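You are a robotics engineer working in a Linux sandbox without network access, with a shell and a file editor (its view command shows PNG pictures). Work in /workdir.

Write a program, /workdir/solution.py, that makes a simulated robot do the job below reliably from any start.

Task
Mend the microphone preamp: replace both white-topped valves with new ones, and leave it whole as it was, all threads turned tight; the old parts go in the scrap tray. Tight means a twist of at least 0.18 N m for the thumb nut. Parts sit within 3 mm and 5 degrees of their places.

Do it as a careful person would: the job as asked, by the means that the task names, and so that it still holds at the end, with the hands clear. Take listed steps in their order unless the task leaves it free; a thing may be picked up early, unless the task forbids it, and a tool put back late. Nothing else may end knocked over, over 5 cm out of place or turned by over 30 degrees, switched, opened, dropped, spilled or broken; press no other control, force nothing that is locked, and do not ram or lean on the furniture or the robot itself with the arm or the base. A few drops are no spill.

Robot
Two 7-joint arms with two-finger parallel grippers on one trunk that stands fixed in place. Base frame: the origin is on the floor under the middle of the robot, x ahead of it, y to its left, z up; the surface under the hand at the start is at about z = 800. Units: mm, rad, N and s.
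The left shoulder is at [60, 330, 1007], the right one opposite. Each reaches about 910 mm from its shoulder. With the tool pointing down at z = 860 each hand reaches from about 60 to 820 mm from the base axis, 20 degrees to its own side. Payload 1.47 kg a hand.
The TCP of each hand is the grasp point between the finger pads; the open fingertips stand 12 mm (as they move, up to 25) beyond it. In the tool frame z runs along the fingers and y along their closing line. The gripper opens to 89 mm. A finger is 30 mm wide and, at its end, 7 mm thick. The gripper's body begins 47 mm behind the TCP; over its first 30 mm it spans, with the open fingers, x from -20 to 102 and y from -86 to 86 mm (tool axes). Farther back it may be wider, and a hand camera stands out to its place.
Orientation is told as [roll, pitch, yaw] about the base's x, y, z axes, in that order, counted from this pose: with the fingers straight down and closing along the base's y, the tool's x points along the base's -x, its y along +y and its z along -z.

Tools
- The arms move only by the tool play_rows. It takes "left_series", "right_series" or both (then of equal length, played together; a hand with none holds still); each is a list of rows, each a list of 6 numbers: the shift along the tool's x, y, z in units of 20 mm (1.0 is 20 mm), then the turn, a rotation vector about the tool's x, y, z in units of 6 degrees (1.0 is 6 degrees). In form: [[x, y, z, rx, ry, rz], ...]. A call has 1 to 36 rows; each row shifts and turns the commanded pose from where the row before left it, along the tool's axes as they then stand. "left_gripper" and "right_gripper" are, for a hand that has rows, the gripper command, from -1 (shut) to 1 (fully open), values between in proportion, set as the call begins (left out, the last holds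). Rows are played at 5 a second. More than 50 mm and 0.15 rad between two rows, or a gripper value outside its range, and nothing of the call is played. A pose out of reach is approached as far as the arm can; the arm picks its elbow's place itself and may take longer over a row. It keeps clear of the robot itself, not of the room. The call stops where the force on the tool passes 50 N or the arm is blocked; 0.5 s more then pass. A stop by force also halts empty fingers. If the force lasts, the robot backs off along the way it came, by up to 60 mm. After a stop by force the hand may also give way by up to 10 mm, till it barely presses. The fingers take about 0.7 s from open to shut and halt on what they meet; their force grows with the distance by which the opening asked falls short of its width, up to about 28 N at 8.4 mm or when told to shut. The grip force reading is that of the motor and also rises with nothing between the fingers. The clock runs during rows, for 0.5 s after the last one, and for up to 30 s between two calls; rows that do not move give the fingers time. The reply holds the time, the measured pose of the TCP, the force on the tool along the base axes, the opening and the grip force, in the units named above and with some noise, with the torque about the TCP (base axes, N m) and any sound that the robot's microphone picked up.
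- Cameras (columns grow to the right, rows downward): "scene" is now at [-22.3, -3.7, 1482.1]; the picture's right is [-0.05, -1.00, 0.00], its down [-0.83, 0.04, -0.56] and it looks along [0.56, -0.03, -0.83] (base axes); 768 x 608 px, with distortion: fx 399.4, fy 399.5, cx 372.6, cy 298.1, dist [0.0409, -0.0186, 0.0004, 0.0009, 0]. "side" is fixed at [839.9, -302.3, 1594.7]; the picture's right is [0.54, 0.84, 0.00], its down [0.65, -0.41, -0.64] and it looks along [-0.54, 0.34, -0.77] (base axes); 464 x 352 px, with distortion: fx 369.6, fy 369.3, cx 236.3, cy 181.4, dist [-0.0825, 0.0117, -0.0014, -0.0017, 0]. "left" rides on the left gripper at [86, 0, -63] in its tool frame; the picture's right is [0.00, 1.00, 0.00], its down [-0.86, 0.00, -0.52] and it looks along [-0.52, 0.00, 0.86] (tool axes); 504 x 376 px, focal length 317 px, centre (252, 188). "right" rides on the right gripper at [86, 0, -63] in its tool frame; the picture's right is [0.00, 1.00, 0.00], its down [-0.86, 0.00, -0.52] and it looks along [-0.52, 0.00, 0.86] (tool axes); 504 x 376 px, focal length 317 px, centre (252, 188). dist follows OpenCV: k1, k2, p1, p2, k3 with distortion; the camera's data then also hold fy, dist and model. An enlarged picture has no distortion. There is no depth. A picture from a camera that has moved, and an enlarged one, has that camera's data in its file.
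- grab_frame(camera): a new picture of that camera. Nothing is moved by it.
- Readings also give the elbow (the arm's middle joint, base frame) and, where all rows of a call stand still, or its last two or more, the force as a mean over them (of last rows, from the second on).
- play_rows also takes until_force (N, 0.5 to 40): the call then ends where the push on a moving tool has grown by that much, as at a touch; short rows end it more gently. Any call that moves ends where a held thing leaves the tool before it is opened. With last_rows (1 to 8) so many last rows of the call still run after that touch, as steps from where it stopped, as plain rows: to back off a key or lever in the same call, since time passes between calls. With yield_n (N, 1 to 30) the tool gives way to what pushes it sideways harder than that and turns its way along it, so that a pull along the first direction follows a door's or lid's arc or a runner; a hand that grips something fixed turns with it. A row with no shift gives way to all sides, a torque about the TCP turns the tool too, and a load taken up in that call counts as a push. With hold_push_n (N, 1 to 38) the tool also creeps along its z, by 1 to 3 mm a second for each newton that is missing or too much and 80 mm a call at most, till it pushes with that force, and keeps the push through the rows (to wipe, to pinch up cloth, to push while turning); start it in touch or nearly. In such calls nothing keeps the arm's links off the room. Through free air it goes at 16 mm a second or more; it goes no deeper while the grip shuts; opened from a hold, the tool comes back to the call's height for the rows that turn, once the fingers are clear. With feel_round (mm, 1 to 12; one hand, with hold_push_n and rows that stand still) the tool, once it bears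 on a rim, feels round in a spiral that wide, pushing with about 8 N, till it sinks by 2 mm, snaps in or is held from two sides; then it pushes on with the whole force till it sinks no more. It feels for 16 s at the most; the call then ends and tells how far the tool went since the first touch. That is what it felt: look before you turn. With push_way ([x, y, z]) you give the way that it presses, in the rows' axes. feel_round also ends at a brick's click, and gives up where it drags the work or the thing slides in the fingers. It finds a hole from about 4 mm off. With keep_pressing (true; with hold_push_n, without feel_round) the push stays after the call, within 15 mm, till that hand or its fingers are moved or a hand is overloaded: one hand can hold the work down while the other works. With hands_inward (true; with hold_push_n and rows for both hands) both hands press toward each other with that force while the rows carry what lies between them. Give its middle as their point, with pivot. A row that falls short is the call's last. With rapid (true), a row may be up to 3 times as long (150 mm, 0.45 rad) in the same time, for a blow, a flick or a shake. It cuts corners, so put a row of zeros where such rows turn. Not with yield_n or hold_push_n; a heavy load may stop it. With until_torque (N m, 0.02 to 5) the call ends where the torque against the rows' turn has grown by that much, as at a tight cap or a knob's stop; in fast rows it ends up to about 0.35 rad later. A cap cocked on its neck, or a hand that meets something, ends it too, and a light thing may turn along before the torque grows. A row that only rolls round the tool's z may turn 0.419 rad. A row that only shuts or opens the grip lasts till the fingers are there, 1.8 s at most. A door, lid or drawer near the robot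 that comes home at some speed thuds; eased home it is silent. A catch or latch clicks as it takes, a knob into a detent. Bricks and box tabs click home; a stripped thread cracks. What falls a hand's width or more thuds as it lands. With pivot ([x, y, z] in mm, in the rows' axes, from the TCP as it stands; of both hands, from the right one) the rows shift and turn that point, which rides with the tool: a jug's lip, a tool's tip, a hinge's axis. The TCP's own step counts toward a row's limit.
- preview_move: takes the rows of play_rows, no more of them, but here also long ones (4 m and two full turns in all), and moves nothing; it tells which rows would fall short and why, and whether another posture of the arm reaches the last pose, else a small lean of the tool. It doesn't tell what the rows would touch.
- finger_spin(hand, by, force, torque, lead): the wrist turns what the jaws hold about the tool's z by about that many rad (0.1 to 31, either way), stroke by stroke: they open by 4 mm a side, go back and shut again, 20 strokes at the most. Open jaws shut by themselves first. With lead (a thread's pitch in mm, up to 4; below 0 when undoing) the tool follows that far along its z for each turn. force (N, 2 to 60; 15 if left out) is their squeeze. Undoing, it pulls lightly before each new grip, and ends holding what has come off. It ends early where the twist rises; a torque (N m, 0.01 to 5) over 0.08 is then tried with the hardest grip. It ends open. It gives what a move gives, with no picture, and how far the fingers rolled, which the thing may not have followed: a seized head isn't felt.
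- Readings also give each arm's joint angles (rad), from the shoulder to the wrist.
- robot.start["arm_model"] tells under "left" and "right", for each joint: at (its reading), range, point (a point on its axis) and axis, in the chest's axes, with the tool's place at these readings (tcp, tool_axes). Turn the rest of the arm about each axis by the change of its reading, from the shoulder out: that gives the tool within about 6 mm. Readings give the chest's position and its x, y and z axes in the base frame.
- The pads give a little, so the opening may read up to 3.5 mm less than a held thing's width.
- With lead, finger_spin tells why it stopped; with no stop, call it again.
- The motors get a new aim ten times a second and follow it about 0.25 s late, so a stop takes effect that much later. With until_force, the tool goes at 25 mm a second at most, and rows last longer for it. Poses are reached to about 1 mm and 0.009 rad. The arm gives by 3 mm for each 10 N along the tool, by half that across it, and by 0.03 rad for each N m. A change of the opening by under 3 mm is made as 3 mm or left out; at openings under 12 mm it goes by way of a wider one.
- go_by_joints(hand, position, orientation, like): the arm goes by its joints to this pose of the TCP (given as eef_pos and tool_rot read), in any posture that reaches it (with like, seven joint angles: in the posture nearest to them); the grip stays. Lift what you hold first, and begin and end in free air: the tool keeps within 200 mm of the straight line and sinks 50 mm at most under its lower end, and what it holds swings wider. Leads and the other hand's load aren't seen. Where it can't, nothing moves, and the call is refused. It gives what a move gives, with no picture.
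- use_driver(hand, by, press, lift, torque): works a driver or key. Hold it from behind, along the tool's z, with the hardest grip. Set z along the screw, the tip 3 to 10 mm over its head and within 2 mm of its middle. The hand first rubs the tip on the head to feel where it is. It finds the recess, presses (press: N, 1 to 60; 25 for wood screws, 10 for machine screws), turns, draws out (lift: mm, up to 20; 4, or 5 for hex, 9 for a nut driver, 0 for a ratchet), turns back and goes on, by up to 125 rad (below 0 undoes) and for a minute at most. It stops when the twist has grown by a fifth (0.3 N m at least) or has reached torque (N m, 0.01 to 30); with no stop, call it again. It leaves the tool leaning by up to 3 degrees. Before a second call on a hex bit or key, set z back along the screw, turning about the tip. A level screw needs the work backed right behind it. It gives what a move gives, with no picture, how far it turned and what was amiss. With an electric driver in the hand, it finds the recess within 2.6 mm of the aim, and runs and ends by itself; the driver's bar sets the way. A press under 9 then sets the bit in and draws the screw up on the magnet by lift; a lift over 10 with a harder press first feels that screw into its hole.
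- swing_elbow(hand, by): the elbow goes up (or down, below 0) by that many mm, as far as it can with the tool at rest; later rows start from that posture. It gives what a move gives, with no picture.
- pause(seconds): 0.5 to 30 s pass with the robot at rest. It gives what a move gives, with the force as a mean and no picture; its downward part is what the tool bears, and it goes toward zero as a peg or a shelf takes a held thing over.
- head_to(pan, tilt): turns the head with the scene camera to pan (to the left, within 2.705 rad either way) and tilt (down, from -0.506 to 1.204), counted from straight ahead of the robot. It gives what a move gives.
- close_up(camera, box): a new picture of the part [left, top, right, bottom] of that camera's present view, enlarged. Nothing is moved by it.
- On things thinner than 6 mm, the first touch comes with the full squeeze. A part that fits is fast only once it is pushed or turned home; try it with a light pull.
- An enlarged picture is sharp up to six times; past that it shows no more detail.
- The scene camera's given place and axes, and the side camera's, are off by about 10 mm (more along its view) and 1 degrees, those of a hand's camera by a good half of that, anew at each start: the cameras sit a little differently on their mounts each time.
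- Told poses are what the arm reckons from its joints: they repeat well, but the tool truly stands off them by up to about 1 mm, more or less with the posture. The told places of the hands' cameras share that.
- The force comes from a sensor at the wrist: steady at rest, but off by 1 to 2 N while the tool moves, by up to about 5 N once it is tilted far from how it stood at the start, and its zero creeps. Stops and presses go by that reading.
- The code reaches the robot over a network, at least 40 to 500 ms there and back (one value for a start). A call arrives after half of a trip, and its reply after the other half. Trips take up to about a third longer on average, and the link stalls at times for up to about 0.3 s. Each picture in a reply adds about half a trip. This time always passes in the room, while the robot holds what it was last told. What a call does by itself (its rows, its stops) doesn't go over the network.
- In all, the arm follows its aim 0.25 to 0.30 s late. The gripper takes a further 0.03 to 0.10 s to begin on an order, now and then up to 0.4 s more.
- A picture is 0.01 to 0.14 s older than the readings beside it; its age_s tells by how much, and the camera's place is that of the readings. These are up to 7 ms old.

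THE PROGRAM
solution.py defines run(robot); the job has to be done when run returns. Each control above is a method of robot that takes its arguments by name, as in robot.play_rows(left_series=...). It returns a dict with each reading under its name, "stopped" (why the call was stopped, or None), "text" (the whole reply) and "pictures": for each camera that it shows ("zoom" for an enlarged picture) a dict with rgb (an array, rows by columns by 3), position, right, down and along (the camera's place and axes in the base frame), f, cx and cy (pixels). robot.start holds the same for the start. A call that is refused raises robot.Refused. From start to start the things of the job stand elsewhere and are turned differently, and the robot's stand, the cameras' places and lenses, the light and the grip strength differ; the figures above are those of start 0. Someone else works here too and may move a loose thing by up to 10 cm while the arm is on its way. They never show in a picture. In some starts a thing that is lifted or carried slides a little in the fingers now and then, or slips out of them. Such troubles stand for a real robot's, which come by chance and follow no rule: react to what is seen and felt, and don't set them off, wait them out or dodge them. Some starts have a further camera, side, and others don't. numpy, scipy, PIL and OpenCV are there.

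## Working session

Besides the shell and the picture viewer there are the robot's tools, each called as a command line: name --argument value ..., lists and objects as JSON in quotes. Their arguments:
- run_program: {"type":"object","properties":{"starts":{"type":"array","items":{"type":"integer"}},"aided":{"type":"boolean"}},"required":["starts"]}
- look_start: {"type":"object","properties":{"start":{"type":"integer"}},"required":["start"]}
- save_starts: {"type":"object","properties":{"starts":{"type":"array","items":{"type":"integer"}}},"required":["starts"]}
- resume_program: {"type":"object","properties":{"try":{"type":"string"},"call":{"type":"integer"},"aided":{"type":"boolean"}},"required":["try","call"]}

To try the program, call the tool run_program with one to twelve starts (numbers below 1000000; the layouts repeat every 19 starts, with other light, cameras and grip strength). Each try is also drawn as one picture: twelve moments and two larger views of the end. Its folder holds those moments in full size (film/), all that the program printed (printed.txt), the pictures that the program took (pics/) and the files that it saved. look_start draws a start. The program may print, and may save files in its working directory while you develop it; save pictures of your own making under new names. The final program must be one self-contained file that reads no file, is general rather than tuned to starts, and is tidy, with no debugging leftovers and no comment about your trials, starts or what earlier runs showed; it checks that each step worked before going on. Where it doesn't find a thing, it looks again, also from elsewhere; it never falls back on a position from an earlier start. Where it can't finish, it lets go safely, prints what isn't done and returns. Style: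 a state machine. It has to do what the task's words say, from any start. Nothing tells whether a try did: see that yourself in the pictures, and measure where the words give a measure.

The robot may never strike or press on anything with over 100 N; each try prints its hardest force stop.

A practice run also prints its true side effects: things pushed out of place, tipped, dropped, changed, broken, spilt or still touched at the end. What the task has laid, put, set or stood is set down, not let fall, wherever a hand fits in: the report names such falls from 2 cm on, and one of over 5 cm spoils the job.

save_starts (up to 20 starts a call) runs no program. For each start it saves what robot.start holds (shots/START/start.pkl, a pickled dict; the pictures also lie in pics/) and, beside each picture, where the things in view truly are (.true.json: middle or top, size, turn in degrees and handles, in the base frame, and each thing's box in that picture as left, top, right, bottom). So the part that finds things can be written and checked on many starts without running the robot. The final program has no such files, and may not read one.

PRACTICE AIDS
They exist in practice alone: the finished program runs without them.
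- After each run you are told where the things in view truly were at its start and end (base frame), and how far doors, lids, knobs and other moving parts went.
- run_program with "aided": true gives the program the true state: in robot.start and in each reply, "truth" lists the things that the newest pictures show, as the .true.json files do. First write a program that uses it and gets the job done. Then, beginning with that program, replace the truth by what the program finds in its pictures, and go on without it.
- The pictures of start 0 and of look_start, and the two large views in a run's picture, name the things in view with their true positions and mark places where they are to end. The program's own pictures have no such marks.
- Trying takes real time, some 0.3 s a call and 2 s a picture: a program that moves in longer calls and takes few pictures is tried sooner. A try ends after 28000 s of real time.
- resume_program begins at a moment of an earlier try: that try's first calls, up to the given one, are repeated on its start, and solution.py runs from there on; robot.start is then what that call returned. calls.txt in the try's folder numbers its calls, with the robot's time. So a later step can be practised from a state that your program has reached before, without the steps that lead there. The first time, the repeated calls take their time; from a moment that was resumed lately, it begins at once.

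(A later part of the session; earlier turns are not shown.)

```bash
cd /workdir; cat src/e_work.py
```

```text
# ---------------------------------------------------------------- taking and putting

@dataclass(eq=False)
class Grip:
    """How a hand takes a thing: the tool's pose in the thing's own axes, and the fingers on the way in."""
    hand: "Worker"
    place: np.ndarray
    axes: np.ndarray
    width: float
    opening: float
    margin: float = 6.0
    aside: float = 0.0
    frees_top: bool = False

    def pose(self, thing):
        return thing.spot.carry(self.place + UP * thing.foot), turn(UP * thing.spot.yaw) @ self.axes

    def way_in(self, thing):
        place, axes = self.pose(thing)
        return place + axes[:, 1] * self.aside, axes

    def lifts(self, thing, by=35.0):
        return all(self.hand.reaches(*self.pose(thing.raised(height)), 628) for height in (0, by))

    def fits(self, thing, but=None):
        return self.hand.fits(*self.way_in(thing), self.opening, self.margin, but or thing)

    def in_tool(self, points):
        return (points - self.place) @ self.axes


class Worker(Hand):
    """A hand that minds the things on the bench, and what it holds.

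    Its aim is the pose at which it is about to take or put something; aims that failed are shunned."""

    def __init__(self, link, name, bench):
        super().__init__(link, name)
        self.bench = bench
        self.load = self.grip = self.aim = None
        self.shunned = []
        self.parked = self.sits_true = False

    def play(self, rows, opening=None, **options):
        self.parked = False
        reply = super().play(rows, opening, **options)
        if self.load is not None and self.opening < self.grip.width - 8:
            lost, self.load = self.load, None
            self.sync()
            raise Missing(lost.name, "slipped from the fingers")
        return reply

    def blinds(self):
        return super().blinds() + ([] if self.load is None else [self.grip.in_tool(corners(self.load.size))])

    def body(self, opening):
        points = hand_points(opening)
        return points if self.load is None else np.vstack([points, self.grip.in_tool(lattice(self.load.size))])

    def fits(self, place, axes, opening, margin, but=None):
        return (self.reaches(place, axes)
                and self.bench.clearance(hand_points(opening) @ axes.T + place, but) >= margin
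                and not any(np.linalg.norm(place - other) < 6 and angle_between(axes, other_axes) < 6 * DEG
                            for other, other_axes in self.shunned))

    def is_clear(self, body, place, axes, margin=10.0):
        points = body @ axes.T + place
        return points[:, 2].min() > TABLE + margin and self.bench.clearance(points) > margin

    def route(self, place, axes, opening):
        """Poses that lead to the given one, over the things on the way and no higher."""
        body = np.vstack([self.body(self.opening), hand_points(opening)])
        for height in np.arange(min(self.place[2], place[2], 1130), 1140, 10):
            poses = [self.eased(at(end, height), end_axes) if height > end[2] else (end, end_axes)
                     for end, end_axes in ((self.place, self.axes), (place, axes))]
            if all(self.is_clear(body, *pose) for pose in self.path(poses, 12, 0.07)[1]):
                return [*poses, (place, axes)]
        raise Trouble(f"the {self.name} hand has no free way")

    def travel(self, place, axes, opening=FULL_OPENING, slack=1.0):
        """Go round or over the things on the way; the opening holds for an empty hand."""
        if self.load is None:
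            self.follow(self.route(place, axes, opening), opening, 45.0, slack)
        else:
            self.follow(self.route(place, axes, self.opening), None, 30.0, slack)

    def park(self):
        """Wait at the hand's own side, with the elbow turned in."""
        if self.parked:
            return
        left = self.name == "left"
        place = np.array([290.0, 400.0, 1100.0] if left else [240.0, max(self.bench.stud.y - 260, -330), 1100.0])
        outward = self.outward(place)
        self.travel(place, downward(outward), slack=10)
        posture = [-outward, -0.9, 0, 2.3, 0, 1.7, 0] if left else [outward - 0.9, -0.9, 0.5, 2.3, 0.4, 1.7, -0.6]
        with suppress(Trouble):
            self.link.call("go_by_joints", hand=self.name, position=list(self.read("eef_pos")),
                           orientation=list(self.read("tool_rot")), like=posture)
        self.sync()
        self.parked = True

    def withdraw(self):
        """Get clear of the work after a trouble."""
        self.sync()
        self.sits_true = False
        if self.load is None and not self.parked and self.place[2] < 1050:
            self.let_go(max(self.opening + 6, 34.0), 50.0)
        elif self.load is not None and not self.is_clear(self.body(self.opening), self.place, self.axes):
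            self.lift(30.0)

    def hover(self, target, axes, reach, nearest=75):
        """Look at a target from where the hand would go on to it."""
        for distance in range(nearest, 260, 15):
            pose = self.eased(target - axes[:, 2] * distance, axes)
            if self.is_clear(self.body(70.0), *pose):
                break
        self.travel(*pose, 70.0, slack=4)
        return self.view(target, reach)

    def look_down(self, target, distance, reach=None, side=None):
        """Look at a target from as nearly straight above as the arm can."""
        outward = self.outward(target)
        side = outward if side is None else side
        axes = downward(side, LEVEL_LEAN, side)
        place = sight_pose(target, distance, axes)
        for _ in range(40):
            if self.stance(place, axes)[0] > 630:
                place = place - 10 * heading(outward)
        self.travel(place, axes, slack=4)
        return self.view() if reach is None else self.view(target, reach)

    def calibrate(self):
        """Look at the nut from several sides, to learn how the camera sits. Gives the nut's spot as this arm has it."""
        stud, sightings = self.bench.stud, []
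        outward = self.outward(stud.xy)
        level = LEVEL_LEAN if self.name == "left" else 0.0
        self.mount, self.bias = np.zeros(6), np.zeros(3)
        self.sync()
        for twist, lean, farthest, aside in ((0, level, 250, 0), (-100, 0, 270, 110), (-100, 0, 158, 0), (0, 0, 158, 0),
                                             (100, 0, 158, 0), (100, 0, 270, -110), (0, level, 190, 0)):
            axes, top = downward(outward + twist * DEG, lean, outward), stud.point(z=NUT_TOP)
            places = [sight_pose(top, distance, axes) + axes[:, 1] * aside for distance in range(farthest, 140, -20)]
            place = next((place for place in places if self.reaches(place, axes)), places[-1])
            self.follow([self.eased(place, axes)], FULL_OPENING, slack=4)
            view = self.view(top, 35 if sightings else 70)
            nut = find_nut(view, stud.xy, 35 if sightings else 60, GUARD_TOP)
            if nut is not None:
                sightings.append((view.picture, view.axes.T @ unit(nut.point(z=NUT_TOP) - view.origin),
                                  0.6 if lean else 0.4 if aside else 0.15))
                self.mount, stud, misses = fit_mount(sightings, nut)
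        if len(sightings) < 5 or np.median(abs(misses)) > 2:
            raise Trouble(f"the {self.name} camera did not keep sight of the nut")
        self.bench.stud = stud
        return stud

    def reach_round(self, thing, grip):
        """Bring the open fingers round a thing."""
        place, axes = self.aim = grip.way_in(thing)
        start = place - axes[:, 2] * (thing.top[2] + 10 + fingertip(grip.opening) - place[2]) / -axes[2, 2]
        self.travel(*self.eased(start, axes), grip.opening)
        self.settle(start, axes)
        if self.feel(place, 4.0):
            self.go(start)
            raise Missing(thing.name, "or something beside it stood in the fingers' way")
        self.aim = None

    def close_on(self, thing, grip):
        self.play([STILL] * 4, 0.0)
        if abs(self.opening - grip.width + 1) > 3:
            self.play([STILL] * 3, grip.opening)
            raise Missing(thing.name, "was not between the fingers")
        self.load, self.grip, self.sits_true = thing, grip, True
        self.bench.things = [other for other in self.bench.things if other is not thing]

    def take(self, thing, grip):
        self.reach_round(thing, grip)
        self.close_on(thing, grip)

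    def lift(self, by, step=8.0):
        self.go(*self.eased(self.place + UP * by, self.axes), step=step)

    def lift_off(self, by, force):
        """Lift the load, unless it is held fast."""
        if self.feel(self.place + UP * by, force):
            stuck = self.load
            self.bench.things.append(stuck)
            self.let_go(self.grip.opening)
            raise Trouble(f"the {stuck.name} is stuck")

    def spin(self, by, until, **options):
        """Turn the nut till the robot gives that reason for a stop. Tells whether it did, and how far it turned."""
        turned = 0.0
        for _ in range(6):
            reply = self.link.call("finger_spin", hand=self.name, by=by, lead=float(np.sign(by) * NUT_PITCH), force=20,
                                   **options)
            self.sync()
            turned += abs(reply["fingers rolled"])
            if until in (reply["stopped"] or ""):
                return True, turned
        return False, turned

    def let_go(self, opening, back=40.0):
        self.load = None
        self.play([STILL] * 3, opening)
        self.follow([self.eased(self.place - self.axes[:, 2] * back, self.axes)], step=15.0, slack=3)

    def set_down(self, place, axes):
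        """Lower the load till it bears on what is under it, at about that pose."""
        self.aim = place, axes
        self.travel(*self.eased(place + UP * 24, axes))
        self.go(place + UP * 24, axes)
        if not self.feel(place - UP * 9, slowly=15.0) or self.place[2] > place[2] + 14:
            self.go(place + UP * 24)
            raise Trouble(f"the {self.load.name} found no firm stand")
        self.aim = None

    def put(self, placed):
        self.set_down(*self.grip.pose(placed))
        self.bench.things.append(placed)
        self.let_go(self.grip.opening)

    def rub_in(self, place, axes, depth):
        """Set the load on at a place and rub it round. Tells whether it sank below that place by the depth."""
        self.go(at(self.place, place[2] + 2.5))
        self.settle(place + UP * 2.5, axes)
        if not self.feel(place - UP * (depth + 2), slowly=9.0) or self.place[2] < place[2] - depth:
            return True
        points = [*circle(1.0, count=6)] * 2 + [np.zeros(3)]
        return self.press(self.rows([(self.place + point, self.axes) for point in points]), 4)[0] < place[2] - depth

    def seek(self, place, axes, depth):
        """Try place after place round the given one, most of them the way in which a load slides, till it sinks."""
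        around = Spot(*place[:2], bearing(axes[:, 0]))
        offsets = ((0, 0), (2.2, 0), (-2.2, 0), (0, 2), (0, -2), (4.4, 0), (-4.4, 0))
        if not any(self.rub_in(around.point(*offset, place[2]), axes, depth) for offset in offsets):
            raise Trouble(f"the {self.load.name} did not find its seat")

    def mate(self, place, axes, depth):
        """Feel for the height at which the load bears beside its seat, near that place, then seek the seat."""
        self.travel(*self.eased(place + UP * 24, axes))
        self.settle(place + UP * 11 + axes[:, 1] * 4.5, axes, step=10.0)
        if not self.feel(self.place - UP * 19, slowly=19.0):
            raise Trouble(f"the {self.load.name} did not meet its seat")
        self.seek(at(place, self.place[2]), axes, depth)


# ---------------------------------------------------------------- choosing grips and places

PIN_END_HOLD = 8.0
TOP_HOLD = 54.0
NUT_LEANS = (0.0, 12 * DEG)
ALL_ROUND = np.arange(-180, 180, 30) * DEG


def nut_grip(hand, side, lean=0.0):
    axes = downward(side, lean, side)
    return Grip(hand, UP * NUT_HEIGHT / 2 - axes[:, 2] * (20.5 + 15 * np.tan(lean)), axes, NUT_SIZE[1], 44.0, 4.0)


def choose_nut_grip(hands, nut):
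    """An upright grip if there is one, and of these the easiest for the wrist."""
    for lean, hand in itertools.product(NUT_LEANS if nut.foot == TABLE else [0.0], hands):
        outward = hand.outward(nut.top) - nut.spot.yaw
        for side in sorted(ALL_ROUND, key=lambda side: abs(wrap(side - outward))):
            grip = nut_grip(hand, side, lean)
            if grip.lifts(nut, 12) and (nut.foot > TABLE or grip.fits(nut)):
                return grip
    raise Trouble("no hand gets at the nut")


def guard_grips(hands):
    leaned = [downward(side, lean * DEG, side) for side in (0, np.pi) for lean in (0, 12, 24, 36)]
    return [Grip(hand, UP * (GUARD_SIZE[2] - 9) - 8 * axes[:, 2], axes, GUARD_SIZE[1], 66.0)
            for axes in leaned for hand in hands]


def top_grip(hand, side=0.0):
    return Grip(hand, UP * TOP_HOLD, downward(side), STANDING_VALVE[1], 36.0)


def depth_above_table(axes, opening, width, aside):
    """How far beyond the TCP a lying valve's axis is when the fingertips just clear the bench."""
    lowest = min(axes[2] @ (x, aside + y * (opening / 2 + 7), fingertip(width)) for x in (-15, 15) for y in (-1, 1))
    return (2.2 - lowest - VALVE_RADIUS) / -axes[2, 2]


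def plainest_first(costed_grips):
    return [grip for _, grip in sorted(costed_grips, key=lambda pair: pair[0])]


def side_grips(*fingers):
    """Grips on the sides of a lying valve, for fingers that come in as (opening, margin, aside, added cost)."""
    for hold, side, pitch, roll, (opening, margin, aside, cost) in itertools.product(
            (PIN_END_HOLD, 5, 11, 15, 22, 30, 38, 44), (0, np.pi), range(-40, 41, 10), range(-16, 17, 8), fingers):
        axes = turn([roll * DEG, 0, 0]) @ turn([0, -pitch * DEG, 0]) @ downward(side)
        depth = depth_above_table(axes, opening, opening, aside)
        if depth - 10.5 * abs(np.tan(pitch * DEG)) < 23.5:
            frees_top = hold < 12 and -10 <= pitch <= 20
            cost += abs(pitch) + 2 * abs(roll) + abs(hold - (PIN_END_HOLD if frees_top else 30)) + side
            place = np.array([hold - VALVE_LENGTH / 2, 0, VALVE_RADIUS]) - axes[:, 2] * depth
            yield cost, Grip(None, place, axes, LYING_VALVE[1], opening, margin, aside, frees_top)


def end_grips():
    """Grips on the ends of a lying valve."""
    for side, roll, shift, (opening, margin, cost) in itertools.product(
            (-np.pi / 2, np.pi / 2), range(-40, 41, 10), (0, 4, -4, 7, -7), ((72, 4, 0), (68, 2, 50))):
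        axes = turn([roll * DEG, 0, 0]) @ downward(side)
        depth = depth_above_table(axes, opening, VALVE_LENGTH, 0) - shift * axes[2, 0] / -axes[2, 2]
        if depth < 17:
            place = UP * VALVE_RADIUS - axes[:, 2] * depth + axes[:, 0] * shift
            yield cost + abs(roll) + 2 * abs(shift), Grip(None, place, axes, VALVE_LENGTH, opening, margin)


SIDE_GRIPS = plainest_first(side_grips((34, 5, 0, 0), (29, 3, 0, 12), (32, 2.5, 3.5, 20), (32, 2.5, -3.5, 20)))
HANDING_GRIPS = [grip for grip in SIDE_GRIPS if grip.frees_top]
TIGHT_GRIPS = plainest_first([*end_grips(), *side_grips((30, 1, 3.5, 40), (30, 1, -3.5, 40))])


def lying_grip(hands, valve, grips):
    """The first of the grips with which one of the hands gets at a lying valve, or None."""
    return next((grip for grip in (replace(each, hand=hand) for each in grips for hand in hands)
                 if grip.fits(valve)), None)


def plan_slide(bench, hands, suits):
    """A grip on the empty holder, and a shift of it along the bench after which the bench suits; or None."""
    for holder in bench.all("holder"):
        grips = [Grip(hand, np.array([along, 0, 29.0]), downward(side), HOLDER_SIZE[1], 56.0, 3.0)
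                 for along in (0, 15, -15, 30, -30) for hand in hands for side in (0, np.pi)]
        for shift in (*circle(24, count=8), *circle(36, count=12)):
            halfway, slid = (holder.shifted(shift * share) for share in (0.5, 1.0))
            if (bench.grid.read(bench.top, slid.points()).all()
                    and all(bench.clearance(each.points(), holder) > 2 for each in (halfway, slid))):
                grip = next((grip for grip in grips if grip.fits(holder) and grip.fits(slid, holder)), None)
                with bench.supposing(holder, slid):
                    if grip is not None and suits():
                        return grip, shift
    return None


def plan_stand(bench, thing, grips, keep_free, suits=lambda placed: True):
    """One of the grips, and the thing as that grip stands it on the bench, away from the points to keep free."""
    grid, room = bench.grid, bench.room_for(thing.size, keep_free)
    yaws = np.arange(-90, 91, 15) * DEG if thing.name == "guard" else ALL_ROUND
    places = grid.points(TABLE)[::4, ::4, :2]
    by_yaw = np.array([cv2.dilate(room, np.uint8(grid.beyond(thing.size, yaw, 1) < 0))[::4, ::4]
                       + 10 * abs(wrap(yaw - thing.spot.yaw)) for yaw in yaws])
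    by_grip = np.array([0.5 * np.maximum(np.linalg.norm(places - grip.hand.shoulder[:2], axis=-1) - 660, 0)
                        + 200 * angle_between(grip.axes, downward(bearing(grip.axes[:, 0]))) for grip in grips])
    costs = by_grip[:, None] + by_yaw + 0.3 * np.linalg.norm(places - bench.stud.xy, axis=-1)
    for index in np.argsort(costs, axis=None)[:np.isfinite(costs).sum()]:
        which, turned, row, column = np.unravel_index(index, costs.shape)
        grip, placed = grips[which], replace(thing, spot=Spot(*places[row, column], yaws[turned]), foot=TABLE)
        if grip.lifts(placed, 24) and grip.fits(placed, thing) and suits(placed):
            return grip, placed
    raise Trouble(f"there is no room for the {thing.name}")


def tray_places(bench, slants):
    """A valve as it would lie in the tray, clear of the walls and of the scrap, the ends of the tray first."""
    tray = bench.one("tray")
    for slant, along, side in itertools.product(slants, (-34, 34, -24, 24, -12, 12, 0), (1, -1)):
        spot = Spot(*tray.spot.point(along)[:2], tray.spot.yaw + side * slant * DEG)
        valve = Thing("stray valve", LYING_VALVE, spot, TRAY_FLOOR)
        if tray.distance(valve.corners(-3)).min() > 3 and valve.level_distance(bench.scrap).min(initial=9) > 2:
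            yield valve


def plan_lay_down(hand):
    """A pose in which a valve held by its top leans into the tray, as flat as can be; or None."""
    for slants, lean in itertools.product(((90, 70, 110), (55, 125), (30, 150, 0)), np.array([60, 45, 38, 30]) * DEG):
        for valve in tray_places(hand.bench, slants):
            axes = downward(valve.spot.yaw, lean, valve.spot.yaw)
            rest = max(6 * np.sin(lean), VALVE_RADIUS * np.sin(lean) - 7 * np.cos(lean))
            place = valve.spot.point(VALVE_LENGTH / 2 - 4, 0, TRAY_FLOOR + rest) - axes[:, 2] * TOP_HOLD
            if hand.fits(place, axes, 34, 4) and hand.stance(place, axes)[0] > 330:
                return place, axes
    return None


def plan_flat_in_tray(grip):
    """A pose in which a grip on a lying valve lays it in the tray; or None."""
    places = tray_places(grip.hand.bench, (90, 75, 105, 60, 120, 45, 135, 20, 160, 0, 180))
    return next((grip.pose(valve) for valve in places if grip.lifts(valve) and grip.fits(valve)), None)


def plan_handover(giver, taker):
    """Poses in which the two hands, leaned toward each other, both hold the giver's valve."""
    stud = giver.bench.stud
    way_in_tool = giver.grip.axes[0]
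    middle_in_tool = giver.grip.in_tool(UP * VALVE_RADIUS)
    lean = np.pi / 4 + np.arcsin(way_in_tool[2]) / 2
    way = unit([0, taker.shoulder[1], 0]) * np.sin(lean) + UP * np.cos(lean)
    giver_axes = frame(way, UP) @ frame(way_in_tool, -UP).T
    taker_axes = frame(-way, -UP)
    for z, y, x in itertools.product(range(900, 1100, 20), (60, 100, 20), (0, -50, 50, -100, 100)):
        middle = np.array([np.clip(stud.x, 420, 500) + x, stud.y + y, z])
        giver_pose = middle - giver_axes @ middle_in_tool, giver_axes
        taker_pose = middle + way * (TOP_HOLD - VALVE_LENGTH / 2), taker_axes
        if (giver.fits(*giver_pose, 40, 18) and giver.stance(*giver_pose)[0] > 330
                and taker.fits(*taker_pose, 40, 18) and taker.stance(taker_pose[0] + way * 100, taker_axes)[0] > 330):
            return giver_pose, taker_pose
    raise Trouble("there is no room to hand the valve over")
```

```bash
cd /workdir; head -c 29000 src/f_job.py
```

```text
# ---------------------------------------------------------------- the job

OLD_VALVES = 2
TIGHT = 0.27
MOST_STEPS, MOST_SETBACKS, MOST_SETBACKS_IN_A_STATE = 250, 20, 6


class Job:
    """The state machine. Each state is a method that does one step, checks it and names the next state."""

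    def __init__(self, robot):
        self.link = Link(robot)
        self.bench = Bench()
        self.hands = self.left, self.right = [Worker(self.link, name, self.bench) for name in ("left", "right")]
        self.setbacks = Counter()
        self.trouble = None
        self.opened = self.room_made = False
        self.threaded = True
        self.refitted = set()
        self.scrapped = self.strays = 0

    def run(self):
        state = self.locate
        for count in itertools.count():
            state = self.step(self.give_up if count == MOST_STEPS else state)
            if state is None:
                return

    def step(self, state):
        try:
            return state()
        except Exception as trouble:
            print(f"{state.__name__}: {trouble}")
            self.trouble = trouble
            self.setbacks[state.__name__] += 1
        if state == self.give_up:
            return None
        if sum(self.setbacks.values()) > MOST_SETBACKS or self.setbacks[state.__name__] > MOST_SETBACKS_IN_A_STATE:
            return self.give_up
        return self.recover

    # ---- what there is to do

    def other(self, hand):
        return self.right if hand is self.left else self.left

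    def use(self, hand):
        self.other(hand).park()
        return hand

    def holder(self):
        return next((hand for hand in self.hands if hand.load is not None), None)

    def held(self):
        return Counter(hand.load.name for hand in self.hands if hand.load is not None)

    def sockets(self, *contents):
        return [along for along, content in self.bench.sockets.items() if content in contents]

    def valves_done(self):
        return len(self.sockets("sound")) == len(SOCKETS)

    def pulled(self):
        return 0 if self.sockets("unseen") else OLD_VALVES - len(self.sockets("old"))

    def lacking(self):
        """The things that are needed, and whose places are not known."""
        valves = OLD_VALVES if self.sockets("unseen") else len(self.sockets("old", "empty"))
        wanted = Counter({"nut": 1, "guard": 1, "tray": 1, "stray valve": self.strays,
                          "valve": valves - self.held()["upright valve"]})
        return wanted - Counter(thing.name for thing in self.bench.things) - self.held()

    def decide(self):
        bench = self.bench
        if not self.opened and not bench.all("nut"):
            return self.locate
        if self.lacking():
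            return self.survey
        if self.holder() is not None:
            return self.state_for_load(self.holder())
        if bench.all("stray valve"):
            return self.fetch_valve
        if self.valves_done():
            if "guard" not in self.refitted:
                return self.fetch_guard
            return self.finish if "nut" in self.refitted else self.fetch_nut
        if bench.one("nut").foot > TABLE:
            return self.fetch_nut
        if bench.one("guard").foot > TABLE:
            return self.fetch_guard
        states = {"unseen": self.inspect, "old": self.pull, "loose": self.reseat, "empty": self.fetch_valve,
                  "new": self.inspect}
        return next(state for content, state in states.items() if self.sockets(content))

    def state_for_load(self, hand):
        """A load that may not sit true in the fingers is put down and taken afresh."""
        name, true = hand.load.name, hand.sits_true
        if name == "nut":
            return self.screw_on if true and "guard" in self.refitted else self.stow_nut
        if name == "guard":
            return self.fit_guard if true and self.valves_done() and self.takes_home(hand.grip) else self.stow_guard
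        if name == "valve":
            return self.hand_over if true and hand.grip.frees_top and hand in self.givers() else self.lay_aside
        if name == "upright valve":
            return self.insert if true else self.regrip
        return self.scrap if true or name == "old valve" else self.lay_aside

    def recover(self):
        shunning = any(hand.aim is not None for hand in self.hands)
        for hand in self.hands:
            hand.shunned = hand.shunned + [hand.aim] * (hand.aim is not None) if shunning else []
            hand.aim = None
            hand.withdraw()
        if not isinstance(self.trouble, Missing):
            return self.decide
        self.bench.forget(self.trouble.name)
        return self.inspect if self.opened else self.decide

    def give_up(self):
        for hand in self.hands:
            with suppress(Trouble):
                hand.withdraw()
        for hand in self.hands:
            if hand.load is not None:
                with suppress(Trouble):
                    self.use(hand).put(plan_stand(self.bench, hand.load, [hand.grip], NO_POINTS)[1])
        return self.finish

    def finish(self):
        for hand in sorted(self.hands, key=lambda hand: hand.parked):
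            with suppress(Trouble):
                hand.park()
        tasks = {"the new valves are not both in their sockets": self.valves_done(),
                 "the old valves are not both in the scrap tray": self.scrapped >= OLD_VALVES,
                 "the guard is not back on": "guard" in self.refitted or not self.opened,
                 "the thumb nut is not back on and tight": "nut" in self.refitted or not self.opened}
        undone = [task for task, done in tasks.items() if not done]
        print("Not done: " + "; ".join(undone) + "." if undone else "The preamp is mended.")

    # ---- finding the work

    def locate(self):
        """Find the preamp by its brass nut; on a later try, with the hands aside and the head turned."""
        tries = sum(self.setbacks.values())
        if tries:
            for hand in self.hands:
                hand.park()
            self.link.call("head_to", pan=0.2 * (tries % 3 - 1), tilt=0.9)
        for camera in ("scene", "side"):
            if camera in self.link.robot.start["pictures"]:
                nut = spot_nut(View(self.link.picture(camera)), Grid((STAND_FRONT, -450), (850, 450), 1.5), GUARD_TOP)
                if nut is not None:
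                    self.bench.stud = nut
                    return self.calibrate
        raise Trouble("the preamp is not in sight")

    def calibrate(self):
        bench = self.bench
        by_right, by_left = (self.use(hand).calibrate() for hand in (self.right, self.left))
        self.right.bias = at(by_right.xy - by_left.xy, 0)
        self.right.sync()
        bench.stud, _ = find_guard_turn(self.left.view(by_left.point(z=GUARD_TOP), 105), by_left.turned_to(0))
        bench.things = [self.guard_at_home(), bench.on_preamp("nut", NUT_SIZE, foot=GUARD_TOP)]
        return self.decide

    def survey(self):
        """Look the bench over, line by line, till nothing is lacking."""
        hand, bench, views = self.use(self.left), self.bench, []
        for aside in (40, -70, 150):
            views += [hand.look_down(np.array([x, bench.stud.y + aside, TABLE]), 350, side=-15 * DEG)
                      for x in range(300, 821, 130)]
            bench.forget("tray", "holder", "valve", "stray valve")
            self.confirm_valves(hand, bench.read(views, ["holder", *self.lacking()], self.strays > 0))
            bench.sort_out_clutter()
            if not self.lacking():
                return self.decide
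        self.strays = len(bench.all("stray valve"))
        for name in self.lacking():
            raise Missing(name, "is not in sight")
        return self.decide

    def confirm_valves(self, hand, spots):
        """Look closely at the spots that may hold a valve, till enough are plain to see."""
        found = []
        for spot in spots[:8]:
            missing = self.lacking() - Counter(valve.name for valve, match in found if match > 0.55)
            if "valve" in missing or "stray valve" in missing:
                view = hand.look_down(spot.point(z=TABLE + VALVE_RADIUS), 300, 50)
                names = ("valve", "stray valve") if self.pulled() > self.scrapped else ("valve",)
                found.append(max((lying_valve(view, spot, name) for name in names), key=lambda pair: pair[1]))
        for valve, match in sorted(found, key=lambda pair: -pair[1]):
            apart = all(valve.spot.gap(other.spot) > 15 for other in self.bench.things)
            if match > 0.4 and apart and valve.name in self.lacking():
                self.bench.things.append(valve)

    def inspect(self):
        """Look down on the preamp: for a lost guard or nut and, with the guard off, at what the sockets hold."""
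        bench, lacking = self.bench, self.lacking()
        distance = 230 + 15 * (self.setbacks["inspect"] % 3)
        view = self.use(self.left).look_down(bench.stud.point(z=VALVE_TOP), distance, 105)
        if "guard" in lacking and find_guard_turn(view, bench.stud, span=10 * DEG)[1] > GUARD_SHOWS:
            bench.things.append(self.guard_at_home())
        spot = find_nut(view, bench.stud.xy, 90, GUARD_TOP) if "nut" in lacking else None
        if spot is not None and self.guard_at_home().level_distance(spot.point()) == 0:
            perched = spot.gap(bench.stud) < 8 and not self.threaded
            bench.things.append(Thing("nut", NUT_SIZE, spot, STUD_TOP if perched else GUARD_TOP))
        if any(guard.foot == TABLE for guard in bench.all("guard")):
            self.note_sockets({along: read_socket(view, self.seated(along).spot) for along in SOCKETS})
        return self.check_tray if self.pulled() > self.scrapped and bench.all("tray") else self.decide

    def note_sockets(self, seen):
        sockets = self.bench.sockets
        if self.sockets("unseen"):
            if Counter(seen.values()) != {"old": OLD_VALVES, "sound": len(SOCKETS) - OLD_VALVES}:
                raise Trouble("the white-topped valves cannot be told from the others")
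            sockets.update(seen)
        for along in self.sockets("old", "empty", "loose", "new"):
            if seen[along] == "empty":
                sockets[along] = "empty"
            elif sockets[along] == "new":
                sockets[along] = "sound"
            elif sockets[along] == "empty" and self.holder() is None:
                sockets[along] = "old" if self.pulled() > self.scrapped else "loose"

    def look_in_tray(self, hand):
        """Find the tray anew, past the hand's load, and note the scrap in it. Tells how many valves that is."""
        tray = self.bench.one("tray")
        view = hand.look_down(tray.top - 70 * heading(hand.outward(tray.top)), 300)
        spot = find_box([(view, redness(view.rgb))], Grid.around(tray.top, 110, 2.0), TRAY_SIZE)
        if spot is None:
            raise Missing("tray")
        tray.spot = spot
        self.bench.scrap, count = read_tray(view, spot)
        return count

    def check_tray(self):
        self.scrapped = min(self.look_in_tray(self.use(self.left)), self.pulled())
        self.strays = self.pulled() - self.scrapped - self.held()["old valve"]
        return self.decide

    def workroom(self):
        """Points that things put aside should keep away from: tray, holder, and valves with the hands at them."""
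        points = [NO_POINTS] + [box.points() for box in self.bench.all("tray") + self.bench.all("holder")]
        for valve in self.bench.all("valve"):
            points.append(valve.points())
            grip = lying_grip(self.givers(), valve, HANDING_GRIPS) or lying_grip(self.hands, valve, SIDE_GRIPS[:200])
            if grip is not None:
                place, axes = grip.way_in(valve)
                points.append(hand_points(grip.opening) @ axes.T + place)
        return np.vstack(points)

    # ---- the nut

    def fetch_nut(self):
        bench, nut = self.bench, self.bench.one("nut")
        grip = choose_nut_grip(self.hands, nut)
        hand = self.use(grip.hand)
        spot = find_nut(hand.hover(nut.top, grip.pose(nut)[1], 35), nut.spot.xy, 20, nut.foot)
        if spot is None:
            raise Missing("nut")
        nut.spot = spot.turned_to(nut.spot.yaw)
        if not self.opened:
            bench.stud = spot.turned_to(bench.stud.yaw)
        hand.reach_round(nut, grip)
        self.opened = True
        if self.threaded and nut.foot > TABLE:
            hand.spin(-31, "come off")
        hand.close_on(nut, grip)
        hand.lift_off(20.0, 8.0)
        self.threaded = False
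        return self.decide

    def stow_nut(self):
        hand, guard, keep_free = self.use(self.holder()), self.bench.one("guard"), self.workroom()
        if not self.valves_done():
            keep_free = np.vstack([keep_free, self.plan_guard_stand(guard, self.home_grips())[1].points()])
        hand.load.spot = hand.load.spot.turned_to(bearing(hand.axes[:, 0]))
        hand.grip, placed = plan_stand(self.bench, hand.load, [nut_grip(hand, 0, lean) for lean in NUT_LEANS], keep_free)
        hand.put(placed)
        return self.decide

    def screw_on(self):
        hand, stud = self.use(self.holder()), self.bench.stud
        side = bearing(hand.grip.axes[:, 0])
        nut = Thing("nut", NUT_SIZE, stud.turned_to(hand.outward(stud.xy) - side), STUD_TOP)
        hand.mate(*hand.grip.pose(nut), 2.0)
        hand.load, self.threaded = None, True
        self.bench.things.append(replace(nut, foot=GUARD_TOP))
        hand.play([STILL] * 3, hand.grip.opening)
        hand.settle(*nut_grip(hand, side).pose(nut.raised(-4)))
        tight, turned = hand.spin(31, "torque asked for", torque=TIGHT)
        hand.let_go(hand.grip.opening)
        if not tight or turned < 25:
            raise Trouble("the nut did not run down its thread and turn tight")
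        self.refitted.add("nut")
        return self.decide

    # ---- the guard

    def guard_at_home(self):
        return self.bench.on_preamp("guard", GUARD_SIZE)

    def takes_home(self, grip):
        return grip.lifts(self.guard_at_home(), 70)

    def home_grips(self):
        return [grip for grip in guard_grips(self.hands) if self.takes_home(grip)]

    def plan_guard_stand(self, guard, grips):
        home_grips = self.home_grips()
        return plan_stand(self.bench, guard, grips, self.workroom(),
                          lambda placed: any(grip.lifts(placed) and grip.fits(placed, guard) for grip in home_grips))

    def guard_grip(self, guard):
        if guard.foot > TABLE:
            return self.plan_guard_stand(guard, self.home_grips())[0]
        for grip in self.home_grips() + guard_grips(self.hands):
            if grip.lifts(guard) and grip.fits(guard):
                return grip
        raise Trouble("no hand gets at the guard")

    def fetch_guard(self):
        guard = self.bench.one("guard")
        grip = self.guard_grip(guard)
        hand = self.use(grip.hand)
        if guard.foot == TABLE:
            view = hand.hover(guard.top, grip.pose(guard)[1], 105, 110)
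            hole, roundness = find_circle(hand.view(guard.top, 30), guard.top, GUARD_CIRCLES, 15)
            spot, strength = find_guard_turn(view, hole.turned_to(guard.spot.yaw), guard.top[2], 10 * DEG)
            if roundness < 0.5 or strength < GUARD_SHOWS:
                raise Missing("guard")
            guard.spot = spot
        hand.take(guard, grip)
        hand.lift_off(30.0, 10.0)
        if guard.foot > TABLE:
            hand.lift(68.0, 20.0)
        return self.decide

    def stow_guard(self):
        hand = self.use(self.holder())
        hand.put(self.plan_guard_stand(hand.load, [hand.grip])[1])
        return self.decide

    def fit_guard(self):
        hand, bench, guard = self.use(self.holder()), self.bench, self.guard_at_home()
        home, axes = hand.grip.pose(guard)
        hand.travel(*hand.eased(home + UP * 98, axes))
        hand.go(home + UP * 70, axes)
        hand.feel(home + UP * 25, 4.0)
        hand.settle(home + UP * 25, axes)
        touched = hand.feel(home - UP * 6, slowly=24.0)
        if touched and hand.place[2] > home[2] + 4:
            hand.seek(hand.place, axes, 2.0)
            touched = hand.feel(at(hand.place, home[2] - 6), slowly=24.0)
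        if not touched or hand.place[2] > home[2] + 4:
            raise Trouble("the guard does not go down over the stud")
        bench.things.append(guard)
        hand.let_go(hand.grip.opening, 45.0)
        view = self.use(self.left).look_down(guard.top, 220, 105)
        spot, strength = find_guard_turn(view, bench.stud, span=10 * DEG)
        if strength < GUARD_SHOWS or abs(spot.yaw - bench.stud.yaw) > 3 * DEG:
            raise Trouble("the guard does not sit straight")
        self.refitted.add("guard")
        return self.decide

    # ---- the valves

    def seated(self, along, name="upright valve"):
        return self.bench.on_preamp(name, STANDING_VALVE, along, foot=VALVE_FOOT)

    def hands_at(self, along):
        return [hand for hand in self.hands if top_grip(hand).lifts(self.seated(along), 22)]

    def givers(self):
        """The hands whose other hand reaches the next socket to fill."""
        takers = self.hands_at((self.sockets("empty") or SOCKETS[-1:])[0])
        return [hand for hand in self.hands if self.other(hand) in takers]

    def pull(self):
        along = self.sockets("old")[0]
        hand = next((hand for hand in self.hands_at(along) if plan_lay_down(hand) is not None), None)
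        if hand is None:
            raise Trouble("no hand gets from the old valve to the tray")
        self.use(hand).take(self.seated(along, "old valve"), top_grip(hand))
        hand.go(hand.place + UP * 22, step=1.5)
        self.bench.sockets[along] = "empty"
        return self.decide

    def scrap(self):
        hand = self.use(self.holder())
        self.look_in_tray(hand)
        pose = plan_lay_down(hand) if hand.load.name == "old valve" else plan_flat_in_tray(hand.grip)
        if pose is None:
            raise Trouble("the old valve cannot be laid in the tray")
        hand.set_down(*pose)
        hand.let_go(min(hand.grip.opening, hand.grip.width + 12), 50.0)
        return self.check_tray

    def plan_pick(self, valves, hands, tight=False):
        """A valve and a grip on it, or None. Best is a grip from which the valve can be handed over."""
        givers = [hand for hand in self.givers() if hand in hands]
        choices = [(givers, HANDING_GRIPS), (givers, SIDE_GRIPS),
                   ([hand for hand in hands if hand not in givers], SIDE_GRIPS), (hands, TIGHT_GRIPS * tight)]
        for (able, grips), valve in itertools.product(choices, valves):
            grip = lying_grip(able, valve, grips)
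            if grip is not None:
                return valve, grip
        return None

    def to_fetch(self):
        return self.bench.all("stray valve") or self.bench.all("valve")

    def fetch_valve(self):
        pick = self.plan_pick(self.to_fetch(), self.hands, tight=self.room_made)
        if pick is None and not self.room_made:
            return self.make_room
        if pick is None:
            raise Trouble("no hand gets at the valve")
        valve, grip = pick
        hand = self.use(grip.hand)
        view = hand.hover(valve.spot.point(z=TABLE + VALVE_RADIUS), grip.pose(valve)[1], 50)
        seen, match = lying_valve(view, valve.spot, valve.name)
        if match < 0.4:
            raise Missing(valve.name)
        valve.spot = seen.spot
        pick = self.plan_pick([valve], [hand], tight=self.room_made)
        if pick is not None:
            hand.take(*pick)
            hand.lift(25.0)
        return self.decide

    def make_room(self):
        """Slide the empty holder a little, if that lets the fingers at a valve; then look at the bench anew."""
        bench, valves, self.room_made = self.bench, self.to_fetch(), True
        slide = plan_slide(bench, self.hands,
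                           lambda: any(lying_grip(self.hands, valve, SIDE_GRIPS[:200]) for valve in valves))
        if slide is not None:
            grip, shift = slide
            hand = self.use(grip.hand)
            try:
                hand.reach_round(bench.one("holder"), grip)
                hand.play([STILL] * 4, 0.0)
                hand.feel(hand.place + shift + UP, 8.0)
                hand.let_go(grip.opening)
            finally:
                bench.forget(valves[0].name)
        return self.decide

    def lay_aside(self):
        """Lay the valve where a hand can take it by its pins' end."""
        hand, givers = self.use(self.holder()), self.givers()
        hand.put(plan_stand(self.bench, hand.load, [hand.grip], self.workroom(),
                            lambda placed: lying_grip(givers, placed, HANDING_GRIPS[:60]))[1])
        return self.decide

    def hand_over(self):
        giver = self.holder()
        taker = self.other(self.use(giver))
        giver_pose, (place, axes) = plan_handover(giver, taker)
        giver.travel(*giver_pose)
        giver.settle(*giver_pose)
        giver.view()
        taker.travel(place - axes[:, 2] * 100, axes, 44.0)
        taker.settle(place - axes[:, 2] * 45, step=20.0)
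        if taker.feel(place, 4.0):
            raise Trouble("the fingers met something on the way to the valve")
        taker.close_on(self.seated(SOCKETS[0]), top_grip(taker))
        giver.let_go(40.0, 70.0)
        return self.decide

    def regrip(self):
        """Stand the valve on the bench, and grip it afresh with the hand turned crosswise."""
        hand = self.use(self.holder())
        valve, crosswise = hand.load, top_grip(hand, np.pi / 2)
        grip, placed = plan_stand(self.bench, valve, [hand.grip], self.workroom(),
                                  lambda placed: crosswise.lifts(placed) and crosswise.fits(placed))
        hand.set_down(*grip.pose(placed))
        hand.load = None
        hand.play([STILL] * 3, 44.0)
        hand.go(*crosswise.pose(placed))
        hand.close_on(valve, grip)
        hand.lift(25.0)
        return self.decide

    def insert(self):
        hand, along = self.use(self.holder()), self.sockets("empty")[0]
        home, axes = hand.grip.pose(self.seated(along))
        hand.travel(*hand.eased(self.bench.stud.point(along, 50, home[2] + 45), axes))
        rim = at(home, SOCKET_TOP)
        ring, roundness = find_circle(hand.view(rim, 30), rim, SOCKET_CIRCLES, 6)
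        hand.mate(at(ring.xy if roundness > 0.5 else home, SOCKET_TOP + TOP_HOLD), axes, 0.8)
        return self.push_home(hand, along)

    def reseat(self):
        """Take a valve that has dropped into a socket out again, to put it in properly."""
        along = self.sockets("loose")[0]
        hand = self.use(self.hands_at(along)[0])
        hand.take(self.seated(along), top_grip(hand))
        hand.go(hand.place + UP * 22, step=1.5)
        hand.sits_true, self.bench.sockets[along] = False, "empty"
        return self.decide

    def push_home(self, hand, along):
        for force in (18, 36):
            _, reply = hand.press([STILL] * 10, force, yield_n=1)
            if "snap" in reply["text"]:
                break
        else:
            if not hand.feel(hand.place + UP * 4, slowly=4.0):
                raise Trouble("the valve does not go home")
            hand.press([STILL] * 10, 36, yield_n=1)
        self.bench.sockets[along] = "new"
        hand.let_go(36.0, 45.0)
        return self.decide


def run(robot):
    Job(robot).run()
```

```bash
cd /workdir; tail -c +29001 src/f_job.py; cat z_dev.py; cat lg.py st.py; cat dev.py | head -80
```

```text
# ---- development hooks
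import pickle, traceback, re as _re, io as _io, glob as _glob
np.set_printoptions(precision=1, suppress=True, linewidth=170)
SPY_HELD = True
_LOG = open('log.txt', 'w'); _VIEWS = []; _STATES = {}; _NOW = dict(state='', job=None)
def log(*a): print(*a, file=_LOG, flush=True)
def _truth(rep):
    return ' '.join(f"{t['name'].split()[0][:6]}{t['name'].split()[-1][:3]}{[round(float(c)) for c in t['centre']]}y{t.get('yaw')}t{t.get('tilt')}".replace(' ', '')
                    for t in rep.get('truth', []) if 'centre' in t and any(k in t['name'] for k in ('topped', 'nut', 'guard', 'tray', 'valve holder', 'microphone')))
class _Spy:
    def __init__(self, robot): self._r = robot; self.start = robot.start; self.Refused = robot.Refused; self.n = 0; self.last_truth = None; self.last = None
    def __getattr__(self, name):
        def f(**k):
            self.n += 1
            try: rep = getattr(self._r, name)(**k)
            except self._r.Refused as e:
                log(self.n, name, 'REFUSED', e); self.n -= 1; raise
            h = k.get('hand') or k.get('camera') or ('left' if 'left_series' in k else 'right')
            opts = {a: (len(b) if 'series' in a else round(b, 2) if isinstance(b, float) else b) for a, b in k.items() if a not in ('position', 'orientation', 'like', 'hand', 'camera')}
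            if name in ('grab_frame', 'close_up'): log(self.n, name, h, f'#{len(_VIEWS)}', _truth(rep))
            elif name == 'preview_move': log(self.n, name, rep['text'][:200])
            elif h + '_eef_pos' in rep:
                self.last = rep
                log(self.n, f"{rep['time']:.0f}s", name[:6], h[0], ' '.join(f"{a.split('_')[-1][:5]}={b}" for a, b in opts.items()), rep[h + '_eef_pos'], 'w', rep[h + '_gripper_width'], 'F', rep[h + '_force'], 'el', [int(e) for e in rep[h + '_elbow']],
                    rep.get('fingers rolled', ''), ' '.join(_re.findall(r'heard: .*', rep['text'])), (rep['stopped'] or '')[:160], 'q', [round(q, 2) for q in rep[h + '_joint angles']])
            self.last_truth = rep.get('truth')
            job = _NOW['job']
            if SPY_HELD and name == 'play_rows' and job and self.start.get('truth'):
                hand = getattr(job, h)
                if hand.load is not None:
                    self.n += 1
                    T = [t for t in self._r.grab_frame(camera=h).get('truth', []) if 'centre' in t and hand.load.name.split()[-1].replace('valve', 'topped') in t['name']]
                    p = np.array(rep[h + '_eef_pos']); A = Rotation.from_euler("xyz", rep[h + '_tool_rot']).as_matrix() @ downward(np.pi)
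                    if T:
                        t = min(T, key=lambda t: np.linalg.norm(t['centre'] - p)); log('   HELD', hand.load.name, (t['centre'] - p) @ A, 'tilt', t['tilt'], 'lean', round(np.arccos(min(1, -A[2, 2])) / DEG), 'yaw', round(wrap(t['yaw'] * DEG - bearing(A[:, 1]) + np.pi / 2) / DEG), 'c', t['centre'])
            return rep
        return f
_view = Hand.view
def _keep(self, target=None, reach=None):
    v = _view(self, target, reach)
    _VIEWS.append(dict(state=_NOW['state'], hand=self.name, picture=v.picture, mount=self.mount.copy(), blinds=[cv2.convexHull(np.float32(v.project(b)), returnPoints=False).ravel() for b in v.blinds], target=target, stud=(self.bench.stud.x, self.bench.stud.y, self.bench.stud.yaw), pose=self.measured(), truth=self.link.robot.last_truth, opening=self.opening, call=self.link.robot.n))
    _VIEWS[-1]['blinds'] = [b[i] for b, i in zip(v.blinds, _VIEWS[-1]['blinds'])]
    return v
Hand.view = _keep
class _P(pickle.Pickler):
    def persistent_id(self, o):
        if isinstance(o, _Spy): return 'robot'
        if isinstance(o, type) and o.__module__ == Job.__module__: return o.__name__
class _U(pickle.Unpickler):
    def persistent_load(self, i): return self.robot if i == 'robot' else globals()[i]
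_step = Job.step
def _logged(self, state):
    n = self.link.robot.n
    _NOW['state'] = state.__name__; state.__name__ != 'decide' and log('=====', state.__name__, 'call', n, ''.join(c[0] for c in self.bench.sockets.values()))
    self.trouble, tr = None if state.__name__ != 'recover' else Trouble('x'), self.trouble
    keep = self.link.reply; self.link.reply = {k: v for k, v in keep.items() if k not in ('pictures', 'truth')}
    b = _io.BytesIO(); _P(b).dump(self); self.link.reply = keep; self.trouble = tr
    import zlib; n in _STATES or _STATES.setdefault(n, (state.__name__, zlib.compress(b.getvalue(), 1)))
    def traced():
        try: return state()
        except Trouble as e: log('TROUBLE', e); raise
        except Exception: log('BUG', traceback.format_exc()); raise
    traced.__name__ = state.__name__
    return _step(self, state if state.__name__ == 'give_up' else traced)
Job.step = _logged
def load_job(run, call, robot):
    import zlib
    name, data = pickle.load(open(_glob.glob(f'/workdir/runs/{run}*/states.pkl')[0], 'rb'))[call]
    u = _U(_io.BytesIO(zlib.decompress(data))); u.robot = robot
    return u.load(), name
def run(robot):
    spy = _Spy(robot)
    try:
        if robot.start['time'] > 0:
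            run_name, call = open('/workdir/resume.txt').read().split()[:2]
            spy.start = dict(pickle.load(open('/workdir/shots/19/start.pkl', 'rb')), truth=robot.start.get('truth'))
            job, name = load_job(run_name, int(call), spy); spy.n = int(call); _NOW['job'] = job
            if 'EXPERIMENT' in globals(): return EXPERIMENT(job)
            state = getattr(job, name)
            while state is not None: state = job.step(state)
        else:
            job = _NOW['job'] = Job(spy); job.run()
    except Exception as e:
        print('FAILED in', _NOW['state'], repr(e)); log('FAILED', traceback.format_exc())
    finally:
        log('things', [(t.name, t.spot.xy, round(t.spot.yaw / DEG)) for t in _NOW['job'].bench.things])
        pickle.dump(_VIEWS, open('views.pkl', 'wb')); pickle.dump(_STATES, open('states.pkl', 'wb'))
import sys,glob,re
# usage: lg.py run state [count] [occurrence]   |  lg.py run -N (tail)
L=open(glob.glob(f'/workdir/runs/{sys.argv[1]}*/log.txt')[0]).read().split('\n')
if sys.argv[2][0]=='-':
    e=next((i for i,l in enumerate(L) if l.startswith(('FAILED','things'))),len(L)); L=L[max(0,e+int(sys.argv[2])):e]
elif sys.argv[2].isdigit():
    i=[k for k,l in enumerate(L) if l.startswith(sys.argv[2]+' ')][0]; L=L[i:i+int(sys.argv[3])]
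else:
    i=[k for k,l in enumerate(L) if l.startswith('===== '+sys.argv[2])][int(sys.argv[4]) if len(sys.argv)>4 else 0]; L=L[i:i+(int(sys.argv[3]) if len(sys.argv)>3 else 15)]
for l in L:
    w=l.split()
    if len(w)>3 and w[1] in('close_up','grab_frame'): l=' '.join([w[0],w[2][0],w[3]])
    l=re.sub(r' q \[.*| el \[[^]]*\]| \d+s play_r|serie=\d+ |; the commanded.*| socket None|stopped in row \d+ \(\w+ hand\): ','',l).replace(', ',',')
    l=re.sub(r'the force on the tool changed.*','TOUCH',l); l=re.sub(r' +',' ',l)
    print(l[:200])
import sys,glob
for f in sorted(glob.glob(f'/workdir/runs/{sys.argv[1]}*/log.txt')):
    out=[]
    for l in open(f):
        if l.startswith('====='): w=l.split(); out.append(f'{w[1]} {w[3]}')
        elif l.startswith(('TROUBLE','BUG')): out.append('!'+l[8:40].strip())
    print(f.split('/')[-2],';'.join(out[int(sys.argv[2]) if len(sys.argv)>2 else 0:]))
import pickle,glob,os
for f in sorted(glob.glob("/workdir/src/[a-g]_*.py")): exec(compile(open(f).read(),f,"exec"))
np.set_printoptions(precision=2,suppress=True,linewidth=170)
def sheet(ims,cols,name='v/m.png',scale=1.0,labels=None):
    out=[]
    for k,i in enumerate(ims):
        i=np.asarray(i)
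        if i.ndim==2: i=np.dstack([i*255.0]*3)
        i=np.clip(i,0,255).astype(np.uint8)
        if scale!=1: i=cv2.resize(i,None,fx=scale,fy=scale,interpolation=cv2.INTER_AREA)
        i=np.ascontiguousarray(i)
        if labels: cv2.putText(i,str(labels[k]),(3,14),0,0.45,(255,255,0),1)
        out.append(i)
    H=max(i.shape[0] for i in out);W=max(i.shape[1] for i in out)
    rows=-(-len(out)//cols); S=np.zeros((rows*H,cols*W,3),np.uint8)
    for k,i in enumerate(out): S[k//cols*H:k//cols*H+i.shape[0],k%cols*W:k%cols*W+i.shape[1]]=i
    cv2.imwrite('/workdir/'+name,S[:,:,::-1])
def surveys():
    for f in sorted(glob.glob('/workdir/runs/*/survey.pkl')):
        if '/010_' in f: continue
        yield f.split('/')[-2],pickle.load(open(f,'rb'))
def views(run):
    return pickle.load(open(glob.glob(f'/workdir/runs/{run}*/views.pkl')[0],'rb'))
def V(d): return View(d['picture'],d['mount'],d['blinds'])
def show(items,cols=4,scale=0.6):
    ims=[];lab=[]
    for run,ks in items:
        vs=views(run)
        for k in ks:
            ims.append(cv2.resize(vs[k]['picture']['rgb'],(504,376))); lab.append(f"{run[-7:]} #{k} {vs[k]['state']}")
    sheet(ims,cols,labels=lab,scale=scale)
def rebuild(run):
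    vs=views(run); S=[d for d in vs if d['state']=='survey']
    class R: start=pickle.load(open('/workdir/shots/19/start.pkl','rb'))
    j=Job(R()); b=j.bench; b.stud=Spot(*S[0]['stud']); c=b.read([V(d) for d in S if d['target'] is None][:5])
    for d in S:
        if d['target'] is not None:
            sp=min(c,key=lambda s:np.linalg.norm(s.xy-d['target'][:2])); sp,q=find_valve(V(d),sp,8,20*DEG)
            if q>0.45 and len(b.all('valve'))<2: b.things.append(Thing('valve',LYING_VALVE,sp))
    b.sort_out_clutter(); return j
```

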